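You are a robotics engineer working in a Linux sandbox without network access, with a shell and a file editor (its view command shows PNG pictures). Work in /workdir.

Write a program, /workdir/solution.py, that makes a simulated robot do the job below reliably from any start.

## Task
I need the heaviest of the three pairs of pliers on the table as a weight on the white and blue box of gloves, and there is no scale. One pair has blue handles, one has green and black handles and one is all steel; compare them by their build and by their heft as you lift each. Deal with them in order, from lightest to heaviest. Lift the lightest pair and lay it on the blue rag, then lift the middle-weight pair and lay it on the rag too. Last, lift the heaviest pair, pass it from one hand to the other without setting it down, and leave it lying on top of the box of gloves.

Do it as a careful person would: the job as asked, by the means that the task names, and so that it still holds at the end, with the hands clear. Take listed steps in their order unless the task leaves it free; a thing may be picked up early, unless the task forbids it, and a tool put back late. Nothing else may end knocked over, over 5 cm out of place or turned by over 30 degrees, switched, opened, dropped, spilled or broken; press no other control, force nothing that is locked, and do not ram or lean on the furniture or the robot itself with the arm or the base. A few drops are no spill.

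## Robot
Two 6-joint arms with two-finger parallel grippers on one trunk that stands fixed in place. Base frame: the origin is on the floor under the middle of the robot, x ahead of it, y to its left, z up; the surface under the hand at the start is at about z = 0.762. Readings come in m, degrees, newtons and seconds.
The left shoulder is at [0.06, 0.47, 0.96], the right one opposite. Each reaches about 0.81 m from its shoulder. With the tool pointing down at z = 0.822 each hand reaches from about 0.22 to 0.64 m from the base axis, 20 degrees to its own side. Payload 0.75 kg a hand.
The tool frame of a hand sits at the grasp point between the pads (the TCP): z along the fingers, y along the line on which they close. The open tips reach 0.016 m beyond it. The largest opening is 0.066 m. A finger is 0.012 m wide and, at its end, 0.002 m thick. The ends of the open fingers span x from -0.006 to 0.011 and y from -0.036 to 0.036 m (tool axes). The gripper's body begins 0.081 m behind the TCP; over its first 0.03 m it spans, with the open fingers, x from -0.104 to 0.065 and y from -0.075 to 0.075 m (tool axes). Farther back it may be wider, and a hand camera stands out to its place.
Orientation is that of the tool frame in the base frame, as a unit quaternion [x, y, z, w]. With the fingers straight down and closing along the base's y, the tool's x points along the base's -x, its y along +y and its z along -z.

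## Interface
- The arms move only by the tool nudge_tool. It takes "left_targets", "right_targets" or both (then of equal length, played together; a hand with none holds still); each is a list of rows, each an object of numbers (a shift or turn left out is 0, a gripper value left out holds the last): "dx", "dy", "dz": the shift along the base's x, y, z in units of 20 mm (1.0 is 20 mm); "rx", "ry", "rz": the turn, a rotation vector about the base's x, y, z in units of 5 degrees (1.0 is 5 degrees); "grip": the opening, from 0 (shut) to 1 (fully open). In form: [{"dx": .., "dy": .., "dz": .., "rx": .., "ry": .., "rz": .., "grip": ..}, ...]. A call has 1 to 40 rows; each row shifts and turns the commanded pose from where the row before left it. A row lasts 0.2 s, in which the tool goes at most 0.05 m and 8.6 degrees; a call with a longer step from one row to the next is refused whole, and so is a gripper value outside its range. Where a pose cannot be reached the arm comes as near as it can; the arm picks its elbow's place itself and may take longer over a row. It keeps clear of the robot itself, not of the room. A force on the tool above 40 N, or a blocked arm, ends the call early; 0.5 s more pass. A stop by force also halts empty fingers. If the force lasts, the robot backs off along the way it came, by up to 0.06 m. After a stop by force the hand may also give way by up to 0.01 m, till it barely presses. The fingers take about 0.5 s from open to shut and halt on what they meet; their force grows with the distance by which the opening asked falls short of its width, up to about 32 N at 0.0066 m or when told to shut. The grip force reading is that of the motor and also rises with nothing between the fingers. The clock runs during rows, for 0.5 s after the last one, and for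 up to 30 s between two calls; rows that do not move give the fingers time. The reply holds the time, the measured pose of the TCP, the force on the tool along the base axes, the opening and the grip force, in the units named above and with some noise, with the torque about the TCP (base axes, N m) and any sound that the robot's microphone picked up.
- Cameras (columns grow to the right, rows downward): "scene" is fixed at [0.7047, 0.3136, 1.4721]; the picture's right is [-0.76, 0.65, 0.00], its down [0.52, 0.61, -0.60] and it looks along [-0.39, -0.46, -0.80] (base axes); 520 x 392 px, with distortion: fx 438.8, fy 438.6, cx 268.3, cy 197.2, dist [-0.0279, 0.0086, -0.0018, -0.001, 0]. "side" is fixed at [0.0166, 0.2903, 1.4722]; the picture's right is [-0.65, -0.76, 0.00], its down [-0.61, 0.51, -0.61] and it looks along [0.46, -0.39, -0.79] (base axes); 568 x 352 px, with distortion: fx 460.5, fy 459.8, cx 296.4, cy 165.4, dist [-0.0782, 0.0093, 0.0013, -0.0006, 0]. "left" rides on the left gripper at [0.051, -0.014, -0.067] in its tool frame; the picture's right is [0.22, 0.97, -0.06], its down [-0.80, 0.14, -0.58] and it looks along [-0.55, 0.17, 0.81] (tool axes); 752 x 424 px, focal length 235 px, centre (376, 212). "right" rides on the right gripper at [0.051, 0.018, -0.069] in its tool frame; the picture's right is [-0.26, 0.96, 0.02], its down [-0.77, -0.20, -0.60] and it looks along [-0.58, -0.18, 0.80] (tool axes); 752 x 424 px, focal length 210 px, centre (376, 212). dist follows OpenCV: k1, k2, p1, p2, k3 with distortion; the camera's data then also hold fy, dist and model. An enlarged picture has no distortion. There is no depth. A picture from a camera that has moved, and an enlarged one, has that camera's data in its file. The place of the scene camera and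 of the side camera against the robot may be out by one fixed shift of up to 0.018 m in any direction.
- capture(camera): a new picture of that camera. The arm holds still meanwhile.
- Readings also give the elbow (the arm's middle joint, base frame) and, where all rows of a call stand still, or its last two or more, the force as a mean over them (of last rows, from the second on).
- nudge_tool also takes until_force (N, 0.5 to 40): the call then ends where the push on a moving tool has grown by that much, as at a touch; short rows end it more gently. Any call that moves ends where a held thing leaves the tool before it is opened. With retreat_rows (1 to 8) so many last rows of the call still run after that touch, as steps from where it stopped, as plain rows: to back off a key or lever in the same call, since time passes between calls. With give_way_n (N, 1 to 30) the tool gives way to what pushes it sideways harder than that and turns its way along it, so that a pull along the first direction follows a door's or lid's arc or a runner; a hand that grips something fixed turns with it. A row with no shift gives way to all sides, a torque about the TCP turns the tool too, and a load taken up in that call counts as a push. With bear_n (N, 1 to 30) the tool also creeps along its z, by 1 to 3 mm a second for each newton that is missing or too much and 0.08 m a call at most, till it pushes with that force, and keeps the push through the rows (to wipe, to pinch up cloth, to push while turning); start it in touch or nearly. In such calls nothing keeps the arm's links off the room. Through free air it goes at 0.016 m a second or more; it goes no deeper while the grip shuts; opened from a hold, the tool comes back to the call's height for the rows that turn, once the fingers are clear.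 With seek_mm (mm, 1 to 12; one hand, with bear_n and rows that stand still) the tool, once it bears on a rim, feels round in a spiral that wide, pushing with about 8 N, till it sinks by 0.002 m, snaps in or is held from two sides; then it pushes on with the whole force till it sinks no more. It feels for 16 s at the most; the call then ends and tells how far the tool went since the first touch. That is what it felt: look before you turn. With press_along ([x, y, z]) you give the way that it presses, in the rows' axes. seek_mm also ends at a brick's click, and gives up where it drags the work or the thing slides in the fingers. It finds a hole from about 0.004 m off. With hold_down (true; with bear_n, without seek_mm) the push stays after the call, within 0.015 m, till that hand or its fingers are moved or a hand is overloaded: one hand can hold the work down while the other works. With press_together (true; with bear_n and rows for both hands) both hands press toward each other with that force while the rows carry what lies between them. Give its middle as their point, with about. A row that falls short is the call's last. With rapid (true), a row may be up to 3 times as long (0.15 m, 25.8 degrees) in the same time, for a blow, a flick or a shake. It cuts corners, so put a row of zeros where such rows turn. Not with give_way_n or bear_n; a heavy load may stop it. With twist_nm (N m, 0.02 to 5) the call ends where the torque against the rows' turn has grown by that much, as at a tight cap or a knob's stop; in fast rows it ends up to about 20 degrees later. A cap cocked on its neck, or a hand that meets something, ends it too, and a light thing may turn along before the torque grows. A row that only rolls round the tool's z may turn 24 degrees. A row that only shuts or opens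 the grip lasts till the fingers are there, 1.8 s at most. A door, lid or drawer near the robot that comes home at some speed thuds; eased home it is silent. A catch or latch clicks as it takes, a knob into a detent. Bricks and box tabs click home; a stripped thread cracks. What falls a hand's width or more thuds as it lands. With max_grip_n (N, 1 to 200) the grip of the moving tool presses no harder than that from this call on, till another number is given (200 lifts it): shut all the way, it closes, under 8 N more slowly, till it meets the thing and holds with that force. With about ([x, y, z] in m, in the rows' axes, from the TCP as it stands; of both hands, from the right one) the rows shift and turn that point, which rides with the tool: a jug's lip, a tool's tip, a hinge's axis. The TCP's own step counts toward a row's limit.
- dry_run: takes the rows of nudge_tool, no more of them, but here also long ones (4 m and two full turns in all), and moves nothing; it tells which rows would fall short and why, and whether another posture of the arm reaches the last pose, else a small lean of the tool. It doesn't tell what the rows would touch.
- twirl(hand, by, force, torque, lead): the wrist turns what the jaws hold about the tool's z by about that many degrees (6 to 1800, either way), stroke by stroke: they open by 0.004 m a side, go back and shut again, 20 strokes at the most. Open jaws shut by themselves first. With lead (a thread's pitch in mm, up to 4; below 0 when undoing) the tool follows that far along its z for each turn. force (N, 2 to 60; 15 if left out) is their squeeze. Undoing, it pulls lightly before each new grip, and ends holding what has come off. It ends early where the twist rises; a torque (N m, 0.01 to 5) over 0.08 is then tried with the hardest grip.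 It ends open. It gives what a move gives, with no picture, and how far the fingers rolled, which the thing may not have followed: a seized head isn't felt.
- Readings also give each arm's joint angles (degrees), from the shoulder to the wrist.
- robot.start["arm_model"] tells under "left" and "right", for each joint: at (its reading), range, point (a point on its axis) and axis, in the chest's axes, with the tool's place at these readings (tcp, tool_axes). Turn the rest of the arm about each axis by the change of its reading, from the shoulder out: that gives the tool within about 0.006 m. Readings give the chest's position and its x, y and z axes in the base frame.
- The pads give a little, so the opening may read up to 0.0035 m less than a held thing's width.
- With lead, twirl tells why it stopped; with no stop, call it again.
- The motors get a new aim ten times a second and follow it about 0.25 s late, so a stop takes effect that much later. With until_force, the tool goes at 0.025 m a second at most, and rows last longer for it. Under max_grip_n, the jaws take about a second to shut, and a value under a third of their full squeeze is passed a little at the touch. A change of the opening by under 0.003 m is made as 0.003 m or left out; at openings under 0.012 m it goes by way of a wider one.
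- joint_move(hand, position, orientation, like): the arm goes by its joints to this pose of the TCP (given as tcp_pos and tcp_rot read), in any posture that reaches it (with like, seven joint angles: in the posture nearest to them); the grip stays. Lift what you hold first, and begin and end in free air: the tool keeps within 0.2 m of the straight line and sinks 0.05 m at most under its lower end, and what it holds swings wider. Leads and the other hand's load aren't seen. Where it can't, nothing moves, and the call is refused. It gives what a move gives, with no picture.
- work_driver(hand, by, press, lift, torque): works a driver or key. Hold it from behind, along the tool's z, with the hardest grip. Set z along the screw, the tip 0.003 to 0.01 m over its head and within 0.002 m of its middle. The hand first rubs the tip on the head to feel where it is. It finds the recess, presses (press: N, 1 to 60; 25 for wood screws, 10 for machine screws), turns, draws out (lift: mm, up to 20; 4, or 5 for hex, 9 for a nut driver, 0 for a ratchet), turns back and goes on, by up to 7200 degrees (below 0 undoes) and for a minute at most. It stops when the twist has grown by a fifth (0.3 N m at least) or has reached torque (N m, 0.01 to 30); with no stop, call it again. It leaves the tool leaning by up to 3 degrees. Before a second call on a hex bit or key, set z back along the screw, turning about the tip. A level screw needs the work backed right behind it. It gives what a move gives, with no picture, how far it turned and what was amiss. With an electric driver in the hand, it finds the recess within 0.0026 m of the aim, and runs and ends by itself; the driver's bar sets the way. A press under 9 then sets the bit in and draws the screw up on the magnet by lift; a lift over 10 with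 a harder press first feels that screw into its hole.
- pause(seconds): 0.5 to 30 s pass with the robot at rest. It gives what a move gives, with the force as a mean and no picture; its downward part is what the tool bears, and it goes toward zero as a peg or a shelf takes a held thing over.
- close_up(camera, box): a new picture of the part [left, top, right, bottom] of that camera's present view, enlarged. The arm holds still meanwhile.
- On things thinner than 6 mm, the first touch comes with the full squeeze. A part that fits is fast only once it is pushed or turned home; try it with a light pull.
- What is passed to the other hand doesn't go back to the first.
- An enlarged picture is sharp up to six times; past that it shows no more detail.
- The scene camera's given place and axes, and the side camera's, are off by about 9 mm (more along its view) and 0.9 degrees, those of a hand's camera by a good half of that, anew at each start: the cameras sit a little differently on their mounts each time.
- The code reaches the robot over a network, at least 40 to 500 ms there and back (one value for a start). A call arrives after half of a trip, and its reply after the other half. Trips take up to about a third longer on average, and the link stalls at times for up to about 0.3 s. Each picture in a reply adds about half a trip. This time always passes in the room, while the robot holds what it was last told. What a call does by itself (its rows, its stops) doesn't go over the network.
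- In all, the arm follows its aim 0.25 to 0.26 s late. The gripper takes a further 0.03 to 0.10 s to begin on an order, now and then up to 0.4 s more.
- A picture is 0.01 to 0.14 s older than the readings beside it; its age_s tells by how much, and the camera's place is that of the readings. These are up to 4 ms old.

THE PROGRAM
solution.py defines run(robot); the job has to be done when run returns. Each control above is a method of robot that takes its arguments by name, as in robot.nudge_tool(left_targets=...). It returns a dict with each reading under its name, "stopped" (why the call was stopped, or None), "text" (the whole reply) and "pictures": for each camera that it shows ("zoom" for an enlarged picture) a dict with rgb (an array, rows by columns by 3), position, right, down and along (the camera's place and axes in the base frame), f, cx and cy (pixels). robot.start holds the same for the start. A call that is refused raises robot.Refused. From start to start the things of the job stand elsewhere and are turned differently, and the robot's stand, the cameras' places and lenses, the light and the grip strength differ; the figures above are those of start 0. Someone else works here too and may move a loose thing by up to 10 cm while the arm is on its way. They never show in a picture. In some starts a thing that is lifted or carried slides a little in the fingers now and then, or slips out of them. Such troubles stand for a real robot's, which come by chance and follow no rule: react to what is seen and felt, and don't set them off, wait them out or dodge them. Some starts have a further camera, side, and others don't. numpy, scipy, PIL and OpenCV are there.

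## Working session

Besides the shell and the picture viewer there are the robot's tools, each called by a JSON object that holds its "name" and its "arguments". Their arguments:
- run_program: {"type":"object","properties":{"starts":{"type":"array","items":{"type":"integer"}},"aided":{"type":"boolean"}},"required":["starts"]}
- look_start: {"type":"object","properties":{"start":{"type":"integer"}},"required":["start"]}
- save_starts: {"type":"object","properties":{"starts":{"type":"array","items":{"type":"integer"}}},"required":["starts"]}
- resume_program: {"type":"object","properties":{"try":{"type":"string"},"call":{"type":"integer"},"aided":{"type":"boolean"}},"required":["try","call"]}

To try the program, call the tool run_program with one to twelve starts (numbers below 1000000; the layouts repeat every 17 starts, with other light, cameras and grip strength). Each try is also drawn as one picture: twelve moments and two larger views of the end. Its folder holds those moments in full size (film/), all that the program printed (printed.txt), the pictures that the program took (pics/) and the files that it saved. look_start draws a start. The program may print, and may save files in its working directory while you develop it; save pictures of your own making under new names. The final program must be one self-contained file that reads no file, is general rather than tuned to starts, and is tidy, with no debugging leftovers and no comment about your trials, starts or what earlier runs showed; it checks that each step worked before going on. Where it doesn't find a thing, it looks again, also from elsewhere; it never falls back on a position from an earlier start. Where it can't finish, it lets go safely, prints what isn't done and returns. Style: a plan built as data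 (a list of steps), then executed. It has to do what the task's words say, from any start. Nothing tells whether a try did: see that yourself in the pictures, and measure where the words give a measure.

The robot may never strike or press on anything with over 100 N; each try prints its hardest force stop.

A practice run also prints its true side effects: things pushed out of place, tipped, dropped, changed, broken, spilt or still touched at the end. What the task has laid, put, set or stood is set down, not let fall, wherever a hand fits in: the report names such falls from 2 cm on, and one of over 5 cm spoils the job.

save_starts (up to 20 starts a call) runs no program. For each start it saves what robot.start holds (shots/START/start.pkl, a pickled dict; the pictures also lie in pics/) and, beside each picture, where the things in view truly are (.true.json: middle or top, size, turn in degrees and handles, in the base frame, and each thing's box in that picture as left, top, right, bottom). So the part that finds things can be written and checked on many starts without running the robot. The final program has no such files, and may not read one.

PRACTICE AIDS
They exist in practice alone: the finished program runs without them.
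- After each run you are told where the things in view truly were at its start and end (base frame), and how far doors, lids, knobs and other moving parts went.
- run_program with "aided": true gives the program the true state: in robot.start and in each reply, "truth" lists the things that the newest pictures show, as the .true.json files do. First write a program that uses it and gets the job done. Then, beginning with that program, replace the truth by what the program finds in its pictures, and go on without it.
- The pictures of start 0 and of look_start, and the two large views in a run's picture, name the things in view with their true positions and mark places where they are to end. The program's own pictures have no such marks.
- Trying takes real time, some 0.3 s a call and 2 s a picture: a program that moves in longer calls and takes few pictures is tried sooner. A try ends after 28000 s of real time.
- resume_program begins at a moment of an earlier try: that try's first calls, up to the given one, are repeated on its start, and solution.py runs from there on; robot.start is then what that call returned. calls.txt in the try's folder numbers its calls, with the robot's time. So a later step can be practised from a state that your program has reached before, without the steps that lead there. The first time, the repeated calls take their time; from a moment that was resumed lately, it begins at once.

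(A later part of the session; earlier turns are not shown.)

```bash
cd /workdir && cat src/p3_arm.py src/p4_world.py
```

```text
# ---------------------------------------------------------------- the arms

TIP = shift(4 * MM, 0, 16 * MM)
FULL_OPENING = 66 * MM
DEAD_BAND = np.array([0.28, 1.1, 0.7, 0.25, 0.3, 0.3]) * DEG
FINGER_BALLS = MM * np.array([
    (-3.5, 1.5, -2, 2), (3.5, 1.5, -2, 2), (-4.5, 2.7, -7, 2.8), (4.5, 2.7, -7, 2.8),
    (-5, 4.5, -14, 4), (5, 4.5, -14, 4), (-8, 7, -24, 6.5), (5, 7, -24, 6.5),
    (-11, 11, -38, 9), (7, 11, -38, 9), (-16, 17, -60, 16), (9, 17, -60, 16)])
FINGER_CORNERS = MM * np.array([
    (-5, -0.5, 0), (6, -0.5, 0), (6, 2, 0), (15, 19, -42), (24, 30, -66), (-30, 5, -72), (-30, 30, -72), (24, 5, -72)])
BODY_BALLS = MM * np.array(
    [(-4, y, -106, 30) for y in (-60, -30, 0, 30, 60)]
    + [(50, -14, -98, 17), (50, 14, -98, 17), (-92, -10, -146, 31), (-92, 10, -146, 31),
       (-50, 0, -140, 22), (-4, 0, -150, 42), (-4, 0, -205, 45)])


def hand_balls(opening):
    """Balls that fill a hand, from the point between its fingertips: fingers first, then body."""
    finger = FINGER_BALLS + np.multiply.outer(opening, (0, 0.5, 0, 0))[..., None, :]
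    body = np.broadcast_to(BODY_BALLS, finger.shape[:-2] + BODY_BALLS.shape)
    return np.concatenate([finger, finger * (1, -1, 1, 1), body], -2)


class Linkage:
    """Kinematics of an arm. Its angles: pan, shoulder, elbow, forearm roll, wrist bend, tool roll."""

    def __init__(self, model, chest):
        self.shoulder, elbow, wrist = carry(chest, np.array(model["point"])[[1, 3, 5]])
        tool = np.eye(4)
        tool[:3] = np.c_[np.transpose(model["tool_axes"]), model["tcp"]]
        tool = chest @ tool
        self.links = length(np.diff([self.shoulder, elbow, wrist, tool[:3, 3]], axis=0))
        rest = self.angles(tool)
        limits = []
        for own, joint in enumerate((0, 1, 3, 4, 5, 6)):
            axis = step_between(self.tool(rest), self.tool(rest + 0.1 * np.eye(6)[own]))[3:]
            sign = np.sign(axis @ chest[:3, :3] @ model["axis"][joint])
            limits.append(sorted(rest[own] + sign * (np.array(model["range"][joint]) - model["at"][joint]) * DEG))
        self.low, self.high = np.transpose(limits)
        self.low[[2, 4]] = np.maximum(self.low[[2, 4]], (18 * DEG, 8 * DEG))

    def angles(self, tool):
        upper, fore, hand = self.links
        wrist = tool[..., :3, 3] - hand * tool[..., :3, 2] - self.shoulder
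        pan = np.arctan2(wrist[..., 1], wrist[..., 0])
        elbow = np.arccos(np.clip((length(wrist) ** 2 - upper ** 2 - fore ** 2) / (2 * upper * fore), -1, 1))
        shoulder = (-np.arctan2(wrist[..., 2], length(wrist[..., :2]))
                    - np.arctan2(fore * np.sin(elbow), upper + fore * np.cos(elbow)))
        rest = turn("y", -shoulder - elbow) @ turn("z", -pan) @ tool @ turn("y", -np.pi / 2)
        return np.stack([pan, shoulder, elbow, np.arctan2(rest[..., 1, 0], -rest[..., 2, 0]),
                         np.arccos(np.clip(rest[..., 0, 0], -1, 1)),
                         np.arctan2(rest[..., 0, 1], rest[..., 0, 2])], -1)

    def forearm(self, angles):
        return (shift(*self.shoulder) @ turn("z", angles[..., 0]) @ turn("y", angles[..., 1])
                @ shift(self.links[0]) @ turn("y", angles[..., 2]))

    def tool(self, angles):
        return (self.forearm(angles) @ shift(self.links[1]) @ turn("x", angles[..., 3]) @ turn("y", angles[..., 4])
                @ turn("x", angles[..., 5]) @ shift(self.links[2]) @ turn("y", np.pi / 2))

    def leeway(self, angles):
        """How far the nearest joint is from its limit, a stretched elbow or a straight wrist."""
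        return np.minimum(angles - self.low, self.high - angles).min(-1)


class Arm:
    """An arm with its hand and camera. Its pose is that of the point between the fingertips,
    corrected by what the camera has shown of the error in its readings."""

    def __init__(self, robot, side, readings):
        self.robot, self.side, self.readings = robot, side, readings
        chest = np.eye(4)
        chest[:3] = np.c_[np.transpose(readings["chest axes"]), readings["chest position"]]
        self.linkage = Linkage(robot.start["arm_model"][side], chest)
        self.error = np.zeros(6)
        self.mount = inverse(self.pose) @ camera_pose(robot.start["pictures"][side])
        self.lead = np.zeros(6)
        self.load = self.hold = self.lost_at = None
        self.engaged = False

    def read(self, name):
        return np.array(self.readings[f"{self.side}_{name}"])

    def corrected(self, tool):
        tool = tool.copy()
        tool[..., :3, :3] = Rotation.from_rotvec(self.error[3:]).as_matrix() @ tool[..., :3, :3]
        tool[..., :3, 3] += self.error[:3]
        return tool @ TIP

    def angles_for(self, pose):
        tool = pose @ inverse(TIP)
        tool[..., :3, :3] = Rotation.from_rotvec(-self.error[3:]).as_matrix() @ tool[..., :3, :3]
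        tool[..., :3, 3] -= self.error[:3]
        return self.linkage.angles(tool)

    def pose_for(self, angles):
        return self.corrected(self.linkage.tool(angles))

    def leeway(self, pose):
        return self.linkage.leeway(self.angles_for(pose))

    @property
    def pose(self):
        tool = shift(*self.read("tcp_pos"))
        tool[:3, :3] = Rotation.from_quat(self.read("tcp_rot")).as_matrix()
        return self.corrected(tool)

    @property
    def opening(self):
        return float(self.read("gripper_width"))

    def balls(self, pose, opening):
        """Balls that fill the hand and the forearm at a pose."""
        forearm = np.array([(share * self.linkage.links[1], 0, 0, 0.042) for share in (0.2, 0.45, 0.65, 0.83)])
        return np.concatenate([placed(pose, hand_balls(opening)),
                               placed(self.linkage.forearm(self.angles_for(pose)), forearm)], -2)

    def send(self, rows, **options):
        try:
            reply = self.robot.nudge_tool(**{f"{self.side}_targets": rows}, **options)
        except self.robot.Refused as refusal:
            raise Trouble(f"a move of the {self.side} arm was refused: {refusal}") from refusal
        self.readings.update(reply)
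        if self.load and self.opening < 3 * MM:
            self.load, self.lost_at = None, self.pose[:3, 3]
            raise Trouble(f"the pliers slipped out of the {self.side} hand")
        if reply["stopped"]:
            raise Trouble(f"the {self.side} arm {reply['stopped']}")

    def glide(self, *poses, pace=1.0):
        """Moves through poses in short rows. A joint that turns back is first taken across its dead band."""
        path = [self.pose]
        for pose in poses:
            start, step = path[-1], step_between(path[-1], pose)
            count = int(np.ceil(max(length(step[:3]) / 0.024, length(step[3:]) / (5.5 * DEG), 0.01) / pace))
            path += [nudged(start, step * share) for share in np.arange(1, count + 1) / count]
        angles = self.angles_for(np.array(path))
        aims = [self.linkage.tool(angles[0] + self.lead)]
        for before, after in zip(angles, angles[1:]):
            self.lead = np.clip(self.lead + 3 * (after - before), -DEAD_BAND / 2, DEAD_BAND / 2)
            aims.append(self.linkage.tool(after + self.lead))
        rows = [dict(zip(("dx", "dy", "dz", "rx", "ry", "rz"), (step / np.repeat([0.02, 5 * DEG], 3)).tolist()))
                for step in map(step_between, aims, aims[1:])]
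        for first in range(0, len(rows), 40):
            self.send(rows[first:first + 40])

    def settle(self, goal, within=6 * MM, tries=3, pace=1.0):
        """Goes straight to a pose, making up for what the soft joints lag behind."""
        for attempt in range(tries):
            miss = step_between(self.pose, goal)
            if length(miss[:3]) < within and length(miss[3:]) < within / 0.07:
                break
            self.glide(nudged(self.pose, miss * (0.85 if attempt else 1)), pace=pace)
        print('   settle', self.side, attempt, np.round(step_between(self.pose, goal) / np.repeat([MM, DEG], 3), 1))  # DEV

    def follow(self, path, pace=1.0):
        """Runs along a path, taking up the lag anew after each stretch."""
        for first in range(0, len(path), 16):
            self.glide(*path[first:first + 16], pace=pace)

    def feel_down(self, goal, clearance):
        """Lowers the hand in small steps until it no longer follows; tells whether that was near the goal."""
        way = np.cross(goal[:3, 1], np.cross(UP, goal[:3, 1]))
        way /= way[2]
        self.settle(shift(*way * clearance) @ goal, within=2.5 * MM, tries=5, pace=0.4)
        heights = [self.pose[2, 3] - goal[2, 3]]
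        while heights[-1] > -20 * MM and len(heights) < 40:
            step = 0.6 * step_between(self.pose, shift(*way * max(0, heights[-1])) @ goal)
            self.glide(shift(*way * -3 * MM) @ nudged(self.pose, step))
            heights.append(self.pose[2, 3] - goal[2, 3])
            idle_steps = np.sum(np.array(heights) < heights[-1] + 2 * MM) - 1
            if idle_steps >= (3 if heights[-1] < heights[0] - 5 * MM else 6):
                break
        print('   feel', np.round(np.array(heights) / MM, 1), np.round(step_between(self.pose, goal) / np.repeat([MM, DEG], 3), 1), self.read('wrist_force'))  # DEV
        return abs(heights[-1]) < 20 * MM

    def grip(self, opening):
        if opening == 0 or abs(min(opening, FULL_OPENING) - self.opening) > 1 * MM:
            self.send([{"grip": float(np.clip(opening / FULL_OPENING, 0, 1))}, {}])

    def back_off(self, by):
        self.settle(self.pose @ shift(z=-by), within=10 * MM, pace=0.5)
        self.engaged = False

    def heft(self):
        """The downward pull on the hand, as the mean after rising and after sinking: friction cancels in it."""
        here, pulls = self.pose, []
        for detour in (-0.02, 0.02):
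            self.glide(shift(z=detour) @ here, here, pace=0.5)
            self.send([{}] * 4)
            pulls.append(-self.read("wrist_force")[2])
            print('   heft', self.read("wrist_force"), self.read("wrist_torque"))  # DEV
        return np.mean(pulls)

    def picture(self):
        return self.robot.capture(camera=self.side)["pictures"][self.side]

    def view(self, picture=None, pose=None, with_load=False):
        """A view from the hand's camera, without the parts that the fingers and their load cover."""
        pose = self.pose if pose is None else pose
        view = View(picture or self.picture(), pose @ self.mount)
        for side in (1, -1):
            view.hide_hull(carry(pose, (FINGER_CORNERS + (0, self.opening / 2, 0)) * (1, side, 1)))
        if self.load and not with_load:
            view.hide_balls(placed(pose, self.load.balls_in_place()))
        return view

    def find_fingers(self, pictures):
        """Corrects the camera's place on the hand by where the open fingers show."""
        views = [View(picture, self.mount) for picture in pictures]
        tries = [refine(Sighting(FINGERS, shift(z=z)), views, slide=5 * MM, rise=5 * MM, spin=0.1 * DEG, rounds=14)
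                 for z in (-7 * MM, 0, 7 * MM)]
        best = max(tries, key=lambda sighting: sighting.match)
        self.mount = inverse(best.pose) @ self.mount
        return best.match


# ---------------------------------------------------------------- room to move

@dataclass
class Solid:
    """An upright block with rounded corners; without length and width, a cylinder."""
    pose: np.ndarray
    half: tuple = (0.0, 0.0)
    radius: float = 0.0
    bottom: float = -1.0
    top: float = 0.0

    def gap(self, balls):
        local = carry(inverse(self.pose), balls[..., :3])
        beside = length(np.maximum(abs(local[..., :2]) - self.half, 0)) - self.radius
        beyond = np.maximum(local[..., 2] - self.top, self.bottom - local[..., 2])
        inside = np.minimum(np.maximum(beside, beyond), 0)
        return (np.hypot(np.maximum(beside, 0), np.maximum(beyond, 0)) + inside - balls[..., 3]).min(-1)


HALF_SIDES = {BOX: np.array([107.5, 61]) * MM, RAG: np.array([79, 79]) * MM}
TRUNK = Solid(shift(), half=(0.17, 0.62), top=0.85)


@dataclass
class Bystander:
    """A tall thing to stay clear of: rings (height and radius in mm) that show in its colour, and its bulk."""
    colour: str
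    rings: list
    solids: list


SPRAY_BOTTLE = Bystander(
    "orange", [(8, 24), (80, 26), (110, 21), (130, 14), (148, 12), (170, 15)],
    [Solid(shift(), radius=0.041, top=0.095), Solid(shift(), radius=0.031, top=0.12),
     Solid(shift(), radius=0.02, top=0.19), Solid(shift(), radius=0.046, bottom=0.156, top=0.226),
     Solid(shift(), radius=0.06, bottom=0.2, top=0.226)])
JAR = Bystander("yellow", [(100, 20), (100, 38), (89, 38)], [Solid(shift(), radius=0.041, top=0.103)])


def gap_between(balls, others):
    """The least gap between each stack of balls and the other balls."""
    apart = length(balls[..., :, None, :3] - others[..., None, :, :3])
    return (apart - balls[..., :, None, 3] - others[..., None, :, 3]).min((-1, -2))


@dataclass
class World:
    """What is known of the table and of the things on it. "missing" tells where to look for a thing
    that has to be found anew; "homes" are places where pliers lay at first."""
    table: float
    things: dict = field(default_factory=dict)
    missing: dict = field(default_factory=dict)
    homes: list = field(default_factory=list)
    bystanders: list = field(default_factory=list)
    failed_grips: list = field(default_factory=list)

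    def note(self, name, sighting):
        self.things[name] = sighting
        self.missing.pop(name, None)
        print('   note', name, sighting.pose[:3, 3], round(heading(sighting.pose) / DEG), 'size %.3f hinge %.0f m %.2f sh %.2f' % (sighting.size, sighting.hinge / DEG, sighting.match, sighting.shown))  # DEV

    def doubt(self, *names):
        self.missing.update({name: self.things[name].middle for name in names if name in self.things})

    def find(self, name, view, centre):
        """A thing in a view of the table around the centre; pliers may also lie on the box."""
        if name in PLIERS and self.homes:
            box = self.things[BOX]
            on_box = find_on_plane(name, [view], box.middle, 0.13)
            if on_box and (abs(carry(inverse(box.pose), on_box.middle[None])[0, :2]) < HALF_SIDES[BOX]).all():
                return on_box
        return find_on_plane(name, [view], centre, 0.25)

    def find_bystanders(self, views, centre):
        """Places the spray bottle and the jar, if they stand anywhere near the centre."""
        x, y = np.array(list(product(*2 * [np.arange(-0.45, 0.45, 0.006)]))).T
        feet = shift(centre[0] + x, centre[1] + y, self.table)[np.hypot(x, y) < 0.45]
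        self.bystanders = []
        for kind in (SPRAY_BOTTLE, JAR):
            marks = np.concatenate([level_with(z, circle(0, 0, radius)[:-1:3]) for z, radius in kind.rings])
            found, seen = 0, 0.5
            for view in views:
                pixels = view.project(carry(feet, marks * MM))
                found += sample(view.map(kind.colour), *pixels).mean(1)
                seen += sample(view.clear, *pixels).mean(1)
            score = found / seen
            if score.max() > 0.3:
                foot = feet[score > 0.95 * score.max()].mean(0)
                self.bystanders += [replace(solid, pose=foot) for solid in kind.solids]
                print('   bystander', kind.colour, round(score.max(), 2), foot[:2, 3])  # DEV

    def room(self, balls, mind_box=True):
        """The least gap between each stack of balls and anything tall."""
        solids = [TRUNK, *self.bystanders]
        if mind_box and BOX in self.things:
            box = self.things[BOX]
            solids.append(Solid(box.pose, HALF_SIDES[BOX] * box.size, top=box.thickness))
        return np.min([solid.gap(balls) for solid in solids], 0)

    def height(self, balls):
        return (balls[..., 2] - balls[..., 3]).min(-1) - self.table

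    def room_among_pliers(self, balls, but):
        others = [self.things[name].balls_in_place() for name in PLIERS if name != but and name in self.things]
        return gap_between(balls, np.concatenate(others)) if others else np.ones(balls.shape[:-2])

    def rests_on(self, name, support):
        """Whether the pliers lie well inside the top of the rag or of the box."""
        under = self.things[support]
        middle = carry(inverse(under.pose), self.things[name].middle[None])[0]
        print('   rests', name, middle / MM)  # DEV
        return (abs(middle[:2]) < HALF_SIDES[support] - 0.022).all() and abs(middle[2] - under.thickness) < 0.035


class BareTable:
    """A map of the table's free top around the rag: what most views show as an unbroken pale surface."""
    CELL, REACH = 0.003, 0.42

    def __init__(self, views, rag_pose):
        marks = np.arange(-self.REACH, self.REACH, self.CELL)
        self.corner = rag_pose[:2, 3] - self.REACH
        self.points = np.dstack([*np.meshgrid(marks, marks), np.zeros(2 * marks.shape)]) + rag_pose[:3, 3]
        beyond_rag = (abs(carry(inverse(rag_pose), self.points)[..., :2]) - HALF_SIDES[RAG]).max(-1)
        votes = np.zeros(beyond_rag.shape)
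        for view in views:
            pixels = view.project(self.points)
            top, shown = blur(sample(blur(view.image, 1), *pixels), 0.7), sample(view.clear, *pixels) > 0.99
            plain = shown & (top.min(2) > 0.55) & (np.hypot(*np.gradient(top, axis=(0, 1))).max(2) < 0.022)
            labels = ndimage.label(ndimage.binary_opening(plain, iterations=2))[0]
            beside_rag = labels[(abs(beyond_rag - 0.02) < 0.006) & (labels > 0)]
            votes += np.isin(labels, beside_rag) - 0.45 * shown
        self.margins = ndimage.distance_transform_edt(np.pad(votes[1:-1, 1:-1] > 0, 1)).astype(np.float32) * self.CELL

    def places(self):
        return self.points[::5, ::5, :2][self.margins[::5, ::5] > 0.03]

    def margin(self, balls):
        cells = (balls[..., :2] - self.corner) / self.CELL
        return (ndimage.map_coordinates(self.margins, cells.T[::-1], order=1).T - balls[..., 3]).min(-1)


def shortfall(value, wanted, least):
    """A cost that is 0 from the wanted value up, 1 at the least, and prohibitive below that."""
    return np.where(value < least, np.inf, ramp(value, wanted, least) ** 2)


def travel(start, goal):
    return (abs(goal - start) * (1, 1, 1, 0.5, 0.5, 0.4)).sum(-1)


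def route(arm, goal, world, other, floor=0.05):
    """Poses that take an arm and its load to the goal, clear of the things and the other arm."""
    start, end = arm.angles_for(arm.pose), arm.angles_for(goal)
    obstacle = other.balls(other.pose, other.opening)
    if other.load:
        obstacle = np.r_[obstacle, placed(other.pose, other.load.balls_in_place())]

    def spare(angles):
        poses = arm.pose_for(angles)
        balls = arm.balls(poses, arm.opening)
        if arm.load:
            balls = np.concatenate([balls, placed(poses, arm.load.balls_in_place())], -2)
        return np.stack([world.room(balls) - 0.035, gap_between(balls, obstacle) - 0.04,
                         world.height(balls) - floor], -1)

    def leg(a, b):
        return np.linspace(a, b, int(travel(a, b) / (4 * DEG)) + 2)[1:]

    random = np.random.default_rng(0)
    needed = np.minimum(0, spare(np.array([start, end]))) - 3 * MM
    best = None
    for attempt in range(150):
        corners = [start, end]
        if attempt:
            poses = arm.pose_for(start + np.outer(random.uniform((0, 0.6), (0.4, 1)), end - start))
            scale = 0.02 + 0.0015 * attempt
            poses[:, :3, 3] += scale * ((-0.3, 0, 0.7) + random.normal(0, 0.4, 3) + random.normal(0, 0.25, (2, 3)))
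            if arm.leeway(poses).min() < 0:
                continue
            corners[1:1] = arm.angles_for(poses)
        angles = np.concatenate(list(map(leg, corners, corners[1:])))
        near = ramp(np.array([travel(start, angles), travel(end, angles)]), 0.6, 0.1)[..., None]
        worst = (spare(angles) - (needed[:, None] * near).min(0)).min()
        if best is None or worst > best[0]:
            best = worst, angles
        if worst >= 0:
            break
    if best[0] < -0.015:
        raise Trouble(f"no free way for the {arm.side} arm")
    return arm.pose_for(best[1])


def viewpoint(arm, window, spot, radius, heights, world, avoid=()):
    """A pose from which the hand's camera sees a patch of the table as squarely as it can."""
    steps = np.array([-0.45, -0.35, -0.26, -0.18, -0.11, -0.05, 0, 0.05, 0.11, 0.18, 0.26, 0.35, 0.45])
    x, y, z, way, lean = np.array(list(product(
        steps[steps < 0.12], steps, heights, np.arange(-150, 151, 30) * DEG, np.array([-12, 0, 14, 28]) * DEG))).T
    poses = shift(spot[0] + x, spot[1] + y, world.table + z) @ turn("z", way) @ turn("y", -lean) @ DOWN
    poses = poses[(arm.leeway(poses) > 8 * DEG) & (poses[:, 0, 3] > 0.24)]
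    marks = np.r_[level_with(spot[2], circle(*spot[:2], radius)[:-1:2]), [spot] * 3]
    shown = sample(window.clear, *window.project(carry(inverse(poses), marks))).mean(1)
    sight = (poses @ arm.mount)[:, :3, 3] - spot
    cost = (6 * (1 - shown) + 1.5 * np.arccos(unit(sight)[:, 2]) ** 2 + 3 * length(sight)
            + 0.3 * travel(arm.angles_for(arm.pose), arm.angles_for(poses)))
    for place in avoid:
        cost += 5 * ramp(length(poses[:, :3, 3] - place), 0.12, 0.04)
    best = np.argsort(cost)[:600]
    cost = cost[best] + shortfall(world.room(arm.balls(poses[best], FULL_OPENING)), 0.07, 0.04)
    return (poses[best[cost.argmin()]], cost.min()) if len(best) else (None, np.inf)
```

```bash
cd /workdir && cat src/p5_choice.py
```

```text
# ---------------------------------------------------------------- how to take and where to lay

HOVER = 0.08
LEANS = np.array([0, -12, 12, -22, 22, -30, 30, -37, 37, 43]) * DEG


@dataclass
class Grip:
    """A way to hold pliers, in their frame: the hand's pose as it closes, and once they sit square in it."""
    entry: np.ndarray
    pose: np.ndarray
    width: float
    opening: float
    half: int
    cost: float


def grips(thing, world, spares=(24, 10), cants=(0, -10, 10, -18, 18), deeper=0.0):
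    """Ways to take the pliers from above. A lean along the handle or a cant across it gives reach and room."""
    found, balls = [], thing.balls()
    for hold, flip, lean, cant in product(thing.shape.holds, (0, np.pi), LEANS, np.array(cants) * DEG):
        width = hold.width * thing.size
        if width * abs(np.sin(cant)) > 0.36 * thing.thickness:
            continue
        middle = (turn("z", hold.half * thing.hinge / 2)
                  @ shift(hold.x * thing.size, hold.y * thing.size, thing.thickness / 2) @ turn("z", hold.way + flip))
        depth = (thing.thickness / 2 - 5.5 * MM * abs(np.sin(lean)) + deeper) / np.cos(lean)
        hand = turn("y", -lean) @ DOWN @ shift(z=depth)
        entry = middle @ turn("x", cant) @ hand
        cost = hold.cost + ((lean / DEG + 8) / 35) ** 2 + abs(cant) / (15 * DEG)
        cost += sum(1.5 * ramp(length(entry[:3, 3] - failed[:3, 3]), 0.03, 0) * ramp(entry[:3, 0] @ failed[:3, 0], 0.8, 1)
                    for failed in world.failed_grips)
        for spare in spares:
            opening = width + spare * MM + (hold.half == 0) * hold.x * thing.hinge
            cramped = (max(spares) - spare) / 18
            if hold.half:
                fingers = placed(entry, hand_balls(opening)[:2 * len(FINGER_BALLS)])
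                cramped += shortfall(gap_between(fingers, balls[thing.shape.ball_halves != hold.half]), 0.005, 0)
            if cramped < np.inf and opening <= FULL_OPENING:
                found.append(Grip(entry, middle @ hand, width, opening, hold.half, cost + cramped))
    return found


def strain(arm, poses, openings, world, name):
    """The cost of coming down to each pose to take or leave the named pliers."""
    above = poses @ shift(z=-HOVER)
    cost = 2 * shortfall(np.minimum(arm.leeway(poses), arm.leeway(above)), 22 * DEG, 1 * DEG)
    fit = np.isfinite(cost)
    balls = arm.balls(poses[fit], np.broadcast_to(openings, cost.shape)[fit])
    fingers, body = np.split(balls, [2 * len(FINGER_BALLS)], 1)
    floor = poses[:, 2, 3].min(initial=np.inf) - world.table
    cost[fit] += (2 * shortfall(world.room(balls, mind_box=floor < 0.04), 0.04, 0.008)
                  + shortfall(world.room(arm.balls(above[fit], FULL_OPENING)), 0.045, 0.012)
                  + shortfall(world.height(body) - floor, 0.03, 0.006)
                  + 4 * shortfall(world.room_among_pliers(fingers, name), 0.008, -0.005))
    return cost


def layings(thing, places):
    """Poses on a plane with the middle of the pliers at each of the places, turned every way."""
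    x, y, way = np.reshape([(*place, way * DEG) for place in places for way in range(0, 360, 12)], (-1, 3)).T
    return shift(x, y) @ turn("z", way) @ shift(*-thing.own_middle()[:2])


def spots_on(support, thing, world, name):
    """Poses in which the pliers could lie on the rag or on the box, and their costs."""
    under = world.things[support]
    spread = (30, 30) if support == RAG else (54, 15)
    poses = layings(thing, product(*(np.linspace(-reach, reach, 7) * MM for reach in spread)))
    balls = placed(poses, thing.balls())
    margin = (HALF_SIDES[support] * under.size - abs(balls[..., :2]) - balls[..., 3:]).min((1, 2))
    if support == RAG:
        room_for_another = (length(balls[..., :2]) - balls[..., 3]).min(1)
        cost = 3 * shortfall(margin, 0.026, 0) + ramp(room_for_another, 0.014, 0)
    else:
        off_centre = carry(poses, thing.own_middle()[None])[:, 0, :2] / (0.07, 0.02)
        cost = 1.5 * shortfall(margin, 0.012, -0.03) + length(off_centre) ** 2
    top = under.pose @ shift(z=under.thickness)
    cost += 3 * shortfall(world.room_among_pliers(placed(top, balls), name), 0.025, 0.002)
    best = np.argsort(cost)[:min(np.isfinite(cost).sum(), 600)]
    return top @ poses[best], cost[best]


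def spots_on_table(bare, thing, world, name, next_arms=()):
    """Poses in which the pliers could lie on the bare table, for one of next_arms to take; and their costs."""
    poses = shift(z=world.table) @ layings(thing, bare.places())
    balls = placed(poses, thing.balls())
    cost = 2 * shortfall(bare.margin(balls), 0.025, 0.003) + shortfall(world.room(balls), 0.05, 0.02)
    if next_arms:
        nearest = np.min([length(poses[:, :2, 3] - arm.linkage.shoulder[:2]) for arm in next_arms], 0)
        best = np.argsort(cost + 15 * np.maximum(nearest, 0.55))[:min(np.isfinite(cost).sum(), 1200)]
        poses, cost = poses[best], cost[best]
        cost += np.min([grip.cost + strain(arm, poses @ grip.entry, grip.opening, world, name) for arm in next_arms
                        for grip in grips(thing, world, cants=(0,))], 0)
    best = np.argsort(cost)[:min(np.isfinite(cost).sum(), 1200)]
    return poses[best], cost[best]


def best_spot(arm, grip_pose, width, spots, world, name):
    """The cost and the pose of the hand for the spot that suits an arm and a grip best."""
    poses, cost = spots
    cost = cost + strain(arm, poses @ grip_pose, width + 12 * MM, world, name)
    return (cost.min(), poses[cost.argmin()] @ grip_pose) if np.isfinite(cost).any() else (np.inf, None)


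def takes(arms, world, name):
    """The ways in which the arms can lift the pliers, as (cost, arm, grip), the cheapest first."""
    thing = world.things[name]
    options = grips(thing, world)
    poses = thing.pose @ np.array([grip.entry for grip in options])
    found = []
    for arm in arms:
        costs = strain(arm, poses, [grip.opening for grip in options], world, name)
        found += [(cost + grip.cost, arm, grip) for cost, grip in zip(costs, options) if cost < np.inf]
    return sorted(found, key=lambda option: option[0])


def choose_take(arms, world, name, spots):
    """The arm and grip that lift the pliers and lay them at one of the spots with the least strain; or None."""
    least, best = np.inf, None
    for cost, arm, grip in takes(arms, world, name):
        if cost + spots[1].min(initial=np.inf) >= least:
            break
        cost += best_spot(arm, grip.pose, grip.width, spots, world, name)[0]
        if cost < least:
            least, best = cost, (arm, grip)
    print('   take', name, round(least, 2), best and (best[0].side, describe(best[1])))  # DEV
    return best


def meeting(giver, load, taker, grip, world):
    """The cost and the giver's pose for the best place where the taker can get a grip on the giver's load:
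    low, over free table within reach of both, with the jaws down so that the loose half stays open."""
    facing = load.from_behind().pose @ grip.pose
    apart = gap_between(placed(facing, hand_balls(grip.opening)), hand_balls(grip.width))
    if apart < 0.006:
        return np.inf, None
    homes = np.array([home[:2] for home in world.homes])

    def costs_and_poses(guesses):
        x, y, z, way, pitch, roll = guesses.T
        pliers = shift(x, y, world.table + z) @ turn("z", way) @ turn("y", pitch) @ turn("z", roll)
        poses = pliers @ shift(*-load.own_middle()) @ inverse(load.pose)
        away = np.min([length(guesses[:, :2] - home) for home in (*homes, homes.mean(0))], 0)
        cost = 4 * z + 5 * away + 3 * length(guesses[:, :2] - homes.mean(0))
        for half, weight in ((-grip.half, 4), (grip.half, 1)):
            opening_pull = pliers[:, 2, :2] @ (0.57, -0.82 * half)
            cost += weight * np.maximum(0, 0.45 - opening_pull)
        for arm, pose in ((giver, poses), (taker, poses @ facing)):
            cost += 8 * np.maximum(0, length(guesses[:, :2] - arm.linkage.shoulder[:2]) - 0.62)
            for stand in (pose, pose @ shift(z=-HOVER)):
                balls = arm.balls(stand, FULL_OPENING)
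                room = np.minimum(world.room(balls), world.height(balls) - 0.02)
                cost += 4 * np.maximum(0, 1 - arm.leeway(stand) / (30 * DEG)) ** 2
                cost += 4 * np.maximum(0, 1 - room / 0.07) ** 2
        return cost, poses

    random = np.random.default_rng(0)
    towards_giver = np.pi / 2 * np.sign(giver.linkage.shoulder[1])
    doubt = np.array([0.06, 0.1, 0.05, 0.4, 0.4, 0.7])
    guesses = random.normal((*homes.mean(0), 0.22, towards_giver, np.pi / 2, np.pi), doubt, (400, 6))
    for scale in (0.6, 0.4, 0.3, 0.2, 0.1):
        best = guesses[np.argsort(costs_and_poses(guesses)[0])[:10]]
        guesses = np.r_[best, random.normal(np.repeat(best, 12, 0), scale * doubt)]
    cost, poses = costs_and_poses(guesses)
    return (cost.min() + ramp(apart, 0.02, 0.006) if cost.min() < 9 else np.inf), poses[cost.argmin()]


def second_grips(taker, thing, world, name, support):
    """The grips from behind with which the taker can lay the pliers, as (cost, grip), the cheapest first."""
    thing = thing.from_behind()
    spots = spots_on(support, thing, world, name)
    found = [(grip.cost + best_spot(taker, grip.pose, grip.width, spots, world, name)[0], grip)
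             for grip in grips(thing, world, spares=(20,), cants=(0,), deeper=4 * MM) if grip.cost < 3]
    return sorted((option for option in found if option[0] < np.inf), key=lambda option: option[0])


def choose_meeting(giver, load, half, taker, options, world, count=10):
    """The cost, the giver's pose and the taker's grip for the best handover of a load that is held by one half.
    Seen from behind, the free half has the same sign as the held one."""
    best = np.inf, None, None
    for cost, grip in [option for option in options if option[1].half == half][:count]:
        more, pose = meeting(giver, load, taker, grip, world)
        if cost + more < best[0]:
            best = cost + more, pose, grip
    return best


def choose_take_to_pass(arms, world, name, support):
    """The arm and grip that lift the pliers so that the other arm can take and lay them, or None;
    and the arms whose partner can reach the support."""
    thing = replace(world.things[name], hinge=0.0)
    least, best, givers = np.inf, None, []
    for giver, taker in (arms, arms[::-1]):
        seconds = second_grips(taker, thing, world, name, support)
        firsts = takes([giver], world, name) if seconds else []
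        givers += [giver] * bool(seconds)
        for half in (1, -1):
            for cost, _, grip in [option for option in firsts if option[2].half == half][:3]:
                load = replace(thing, pose=inverse(grip.pose))
                if cost + seconds[0][0] < least:
                    cost += choose_meeting(giver, load, half, taker, seconds, world, count=4)[0]
                    if cost < least:
                        least, best = cost, (giver, grip)
    print('   take', name, round(least, 2), best and (best[0].side, describe(best[1])))  # DEV
    return best, givers
```

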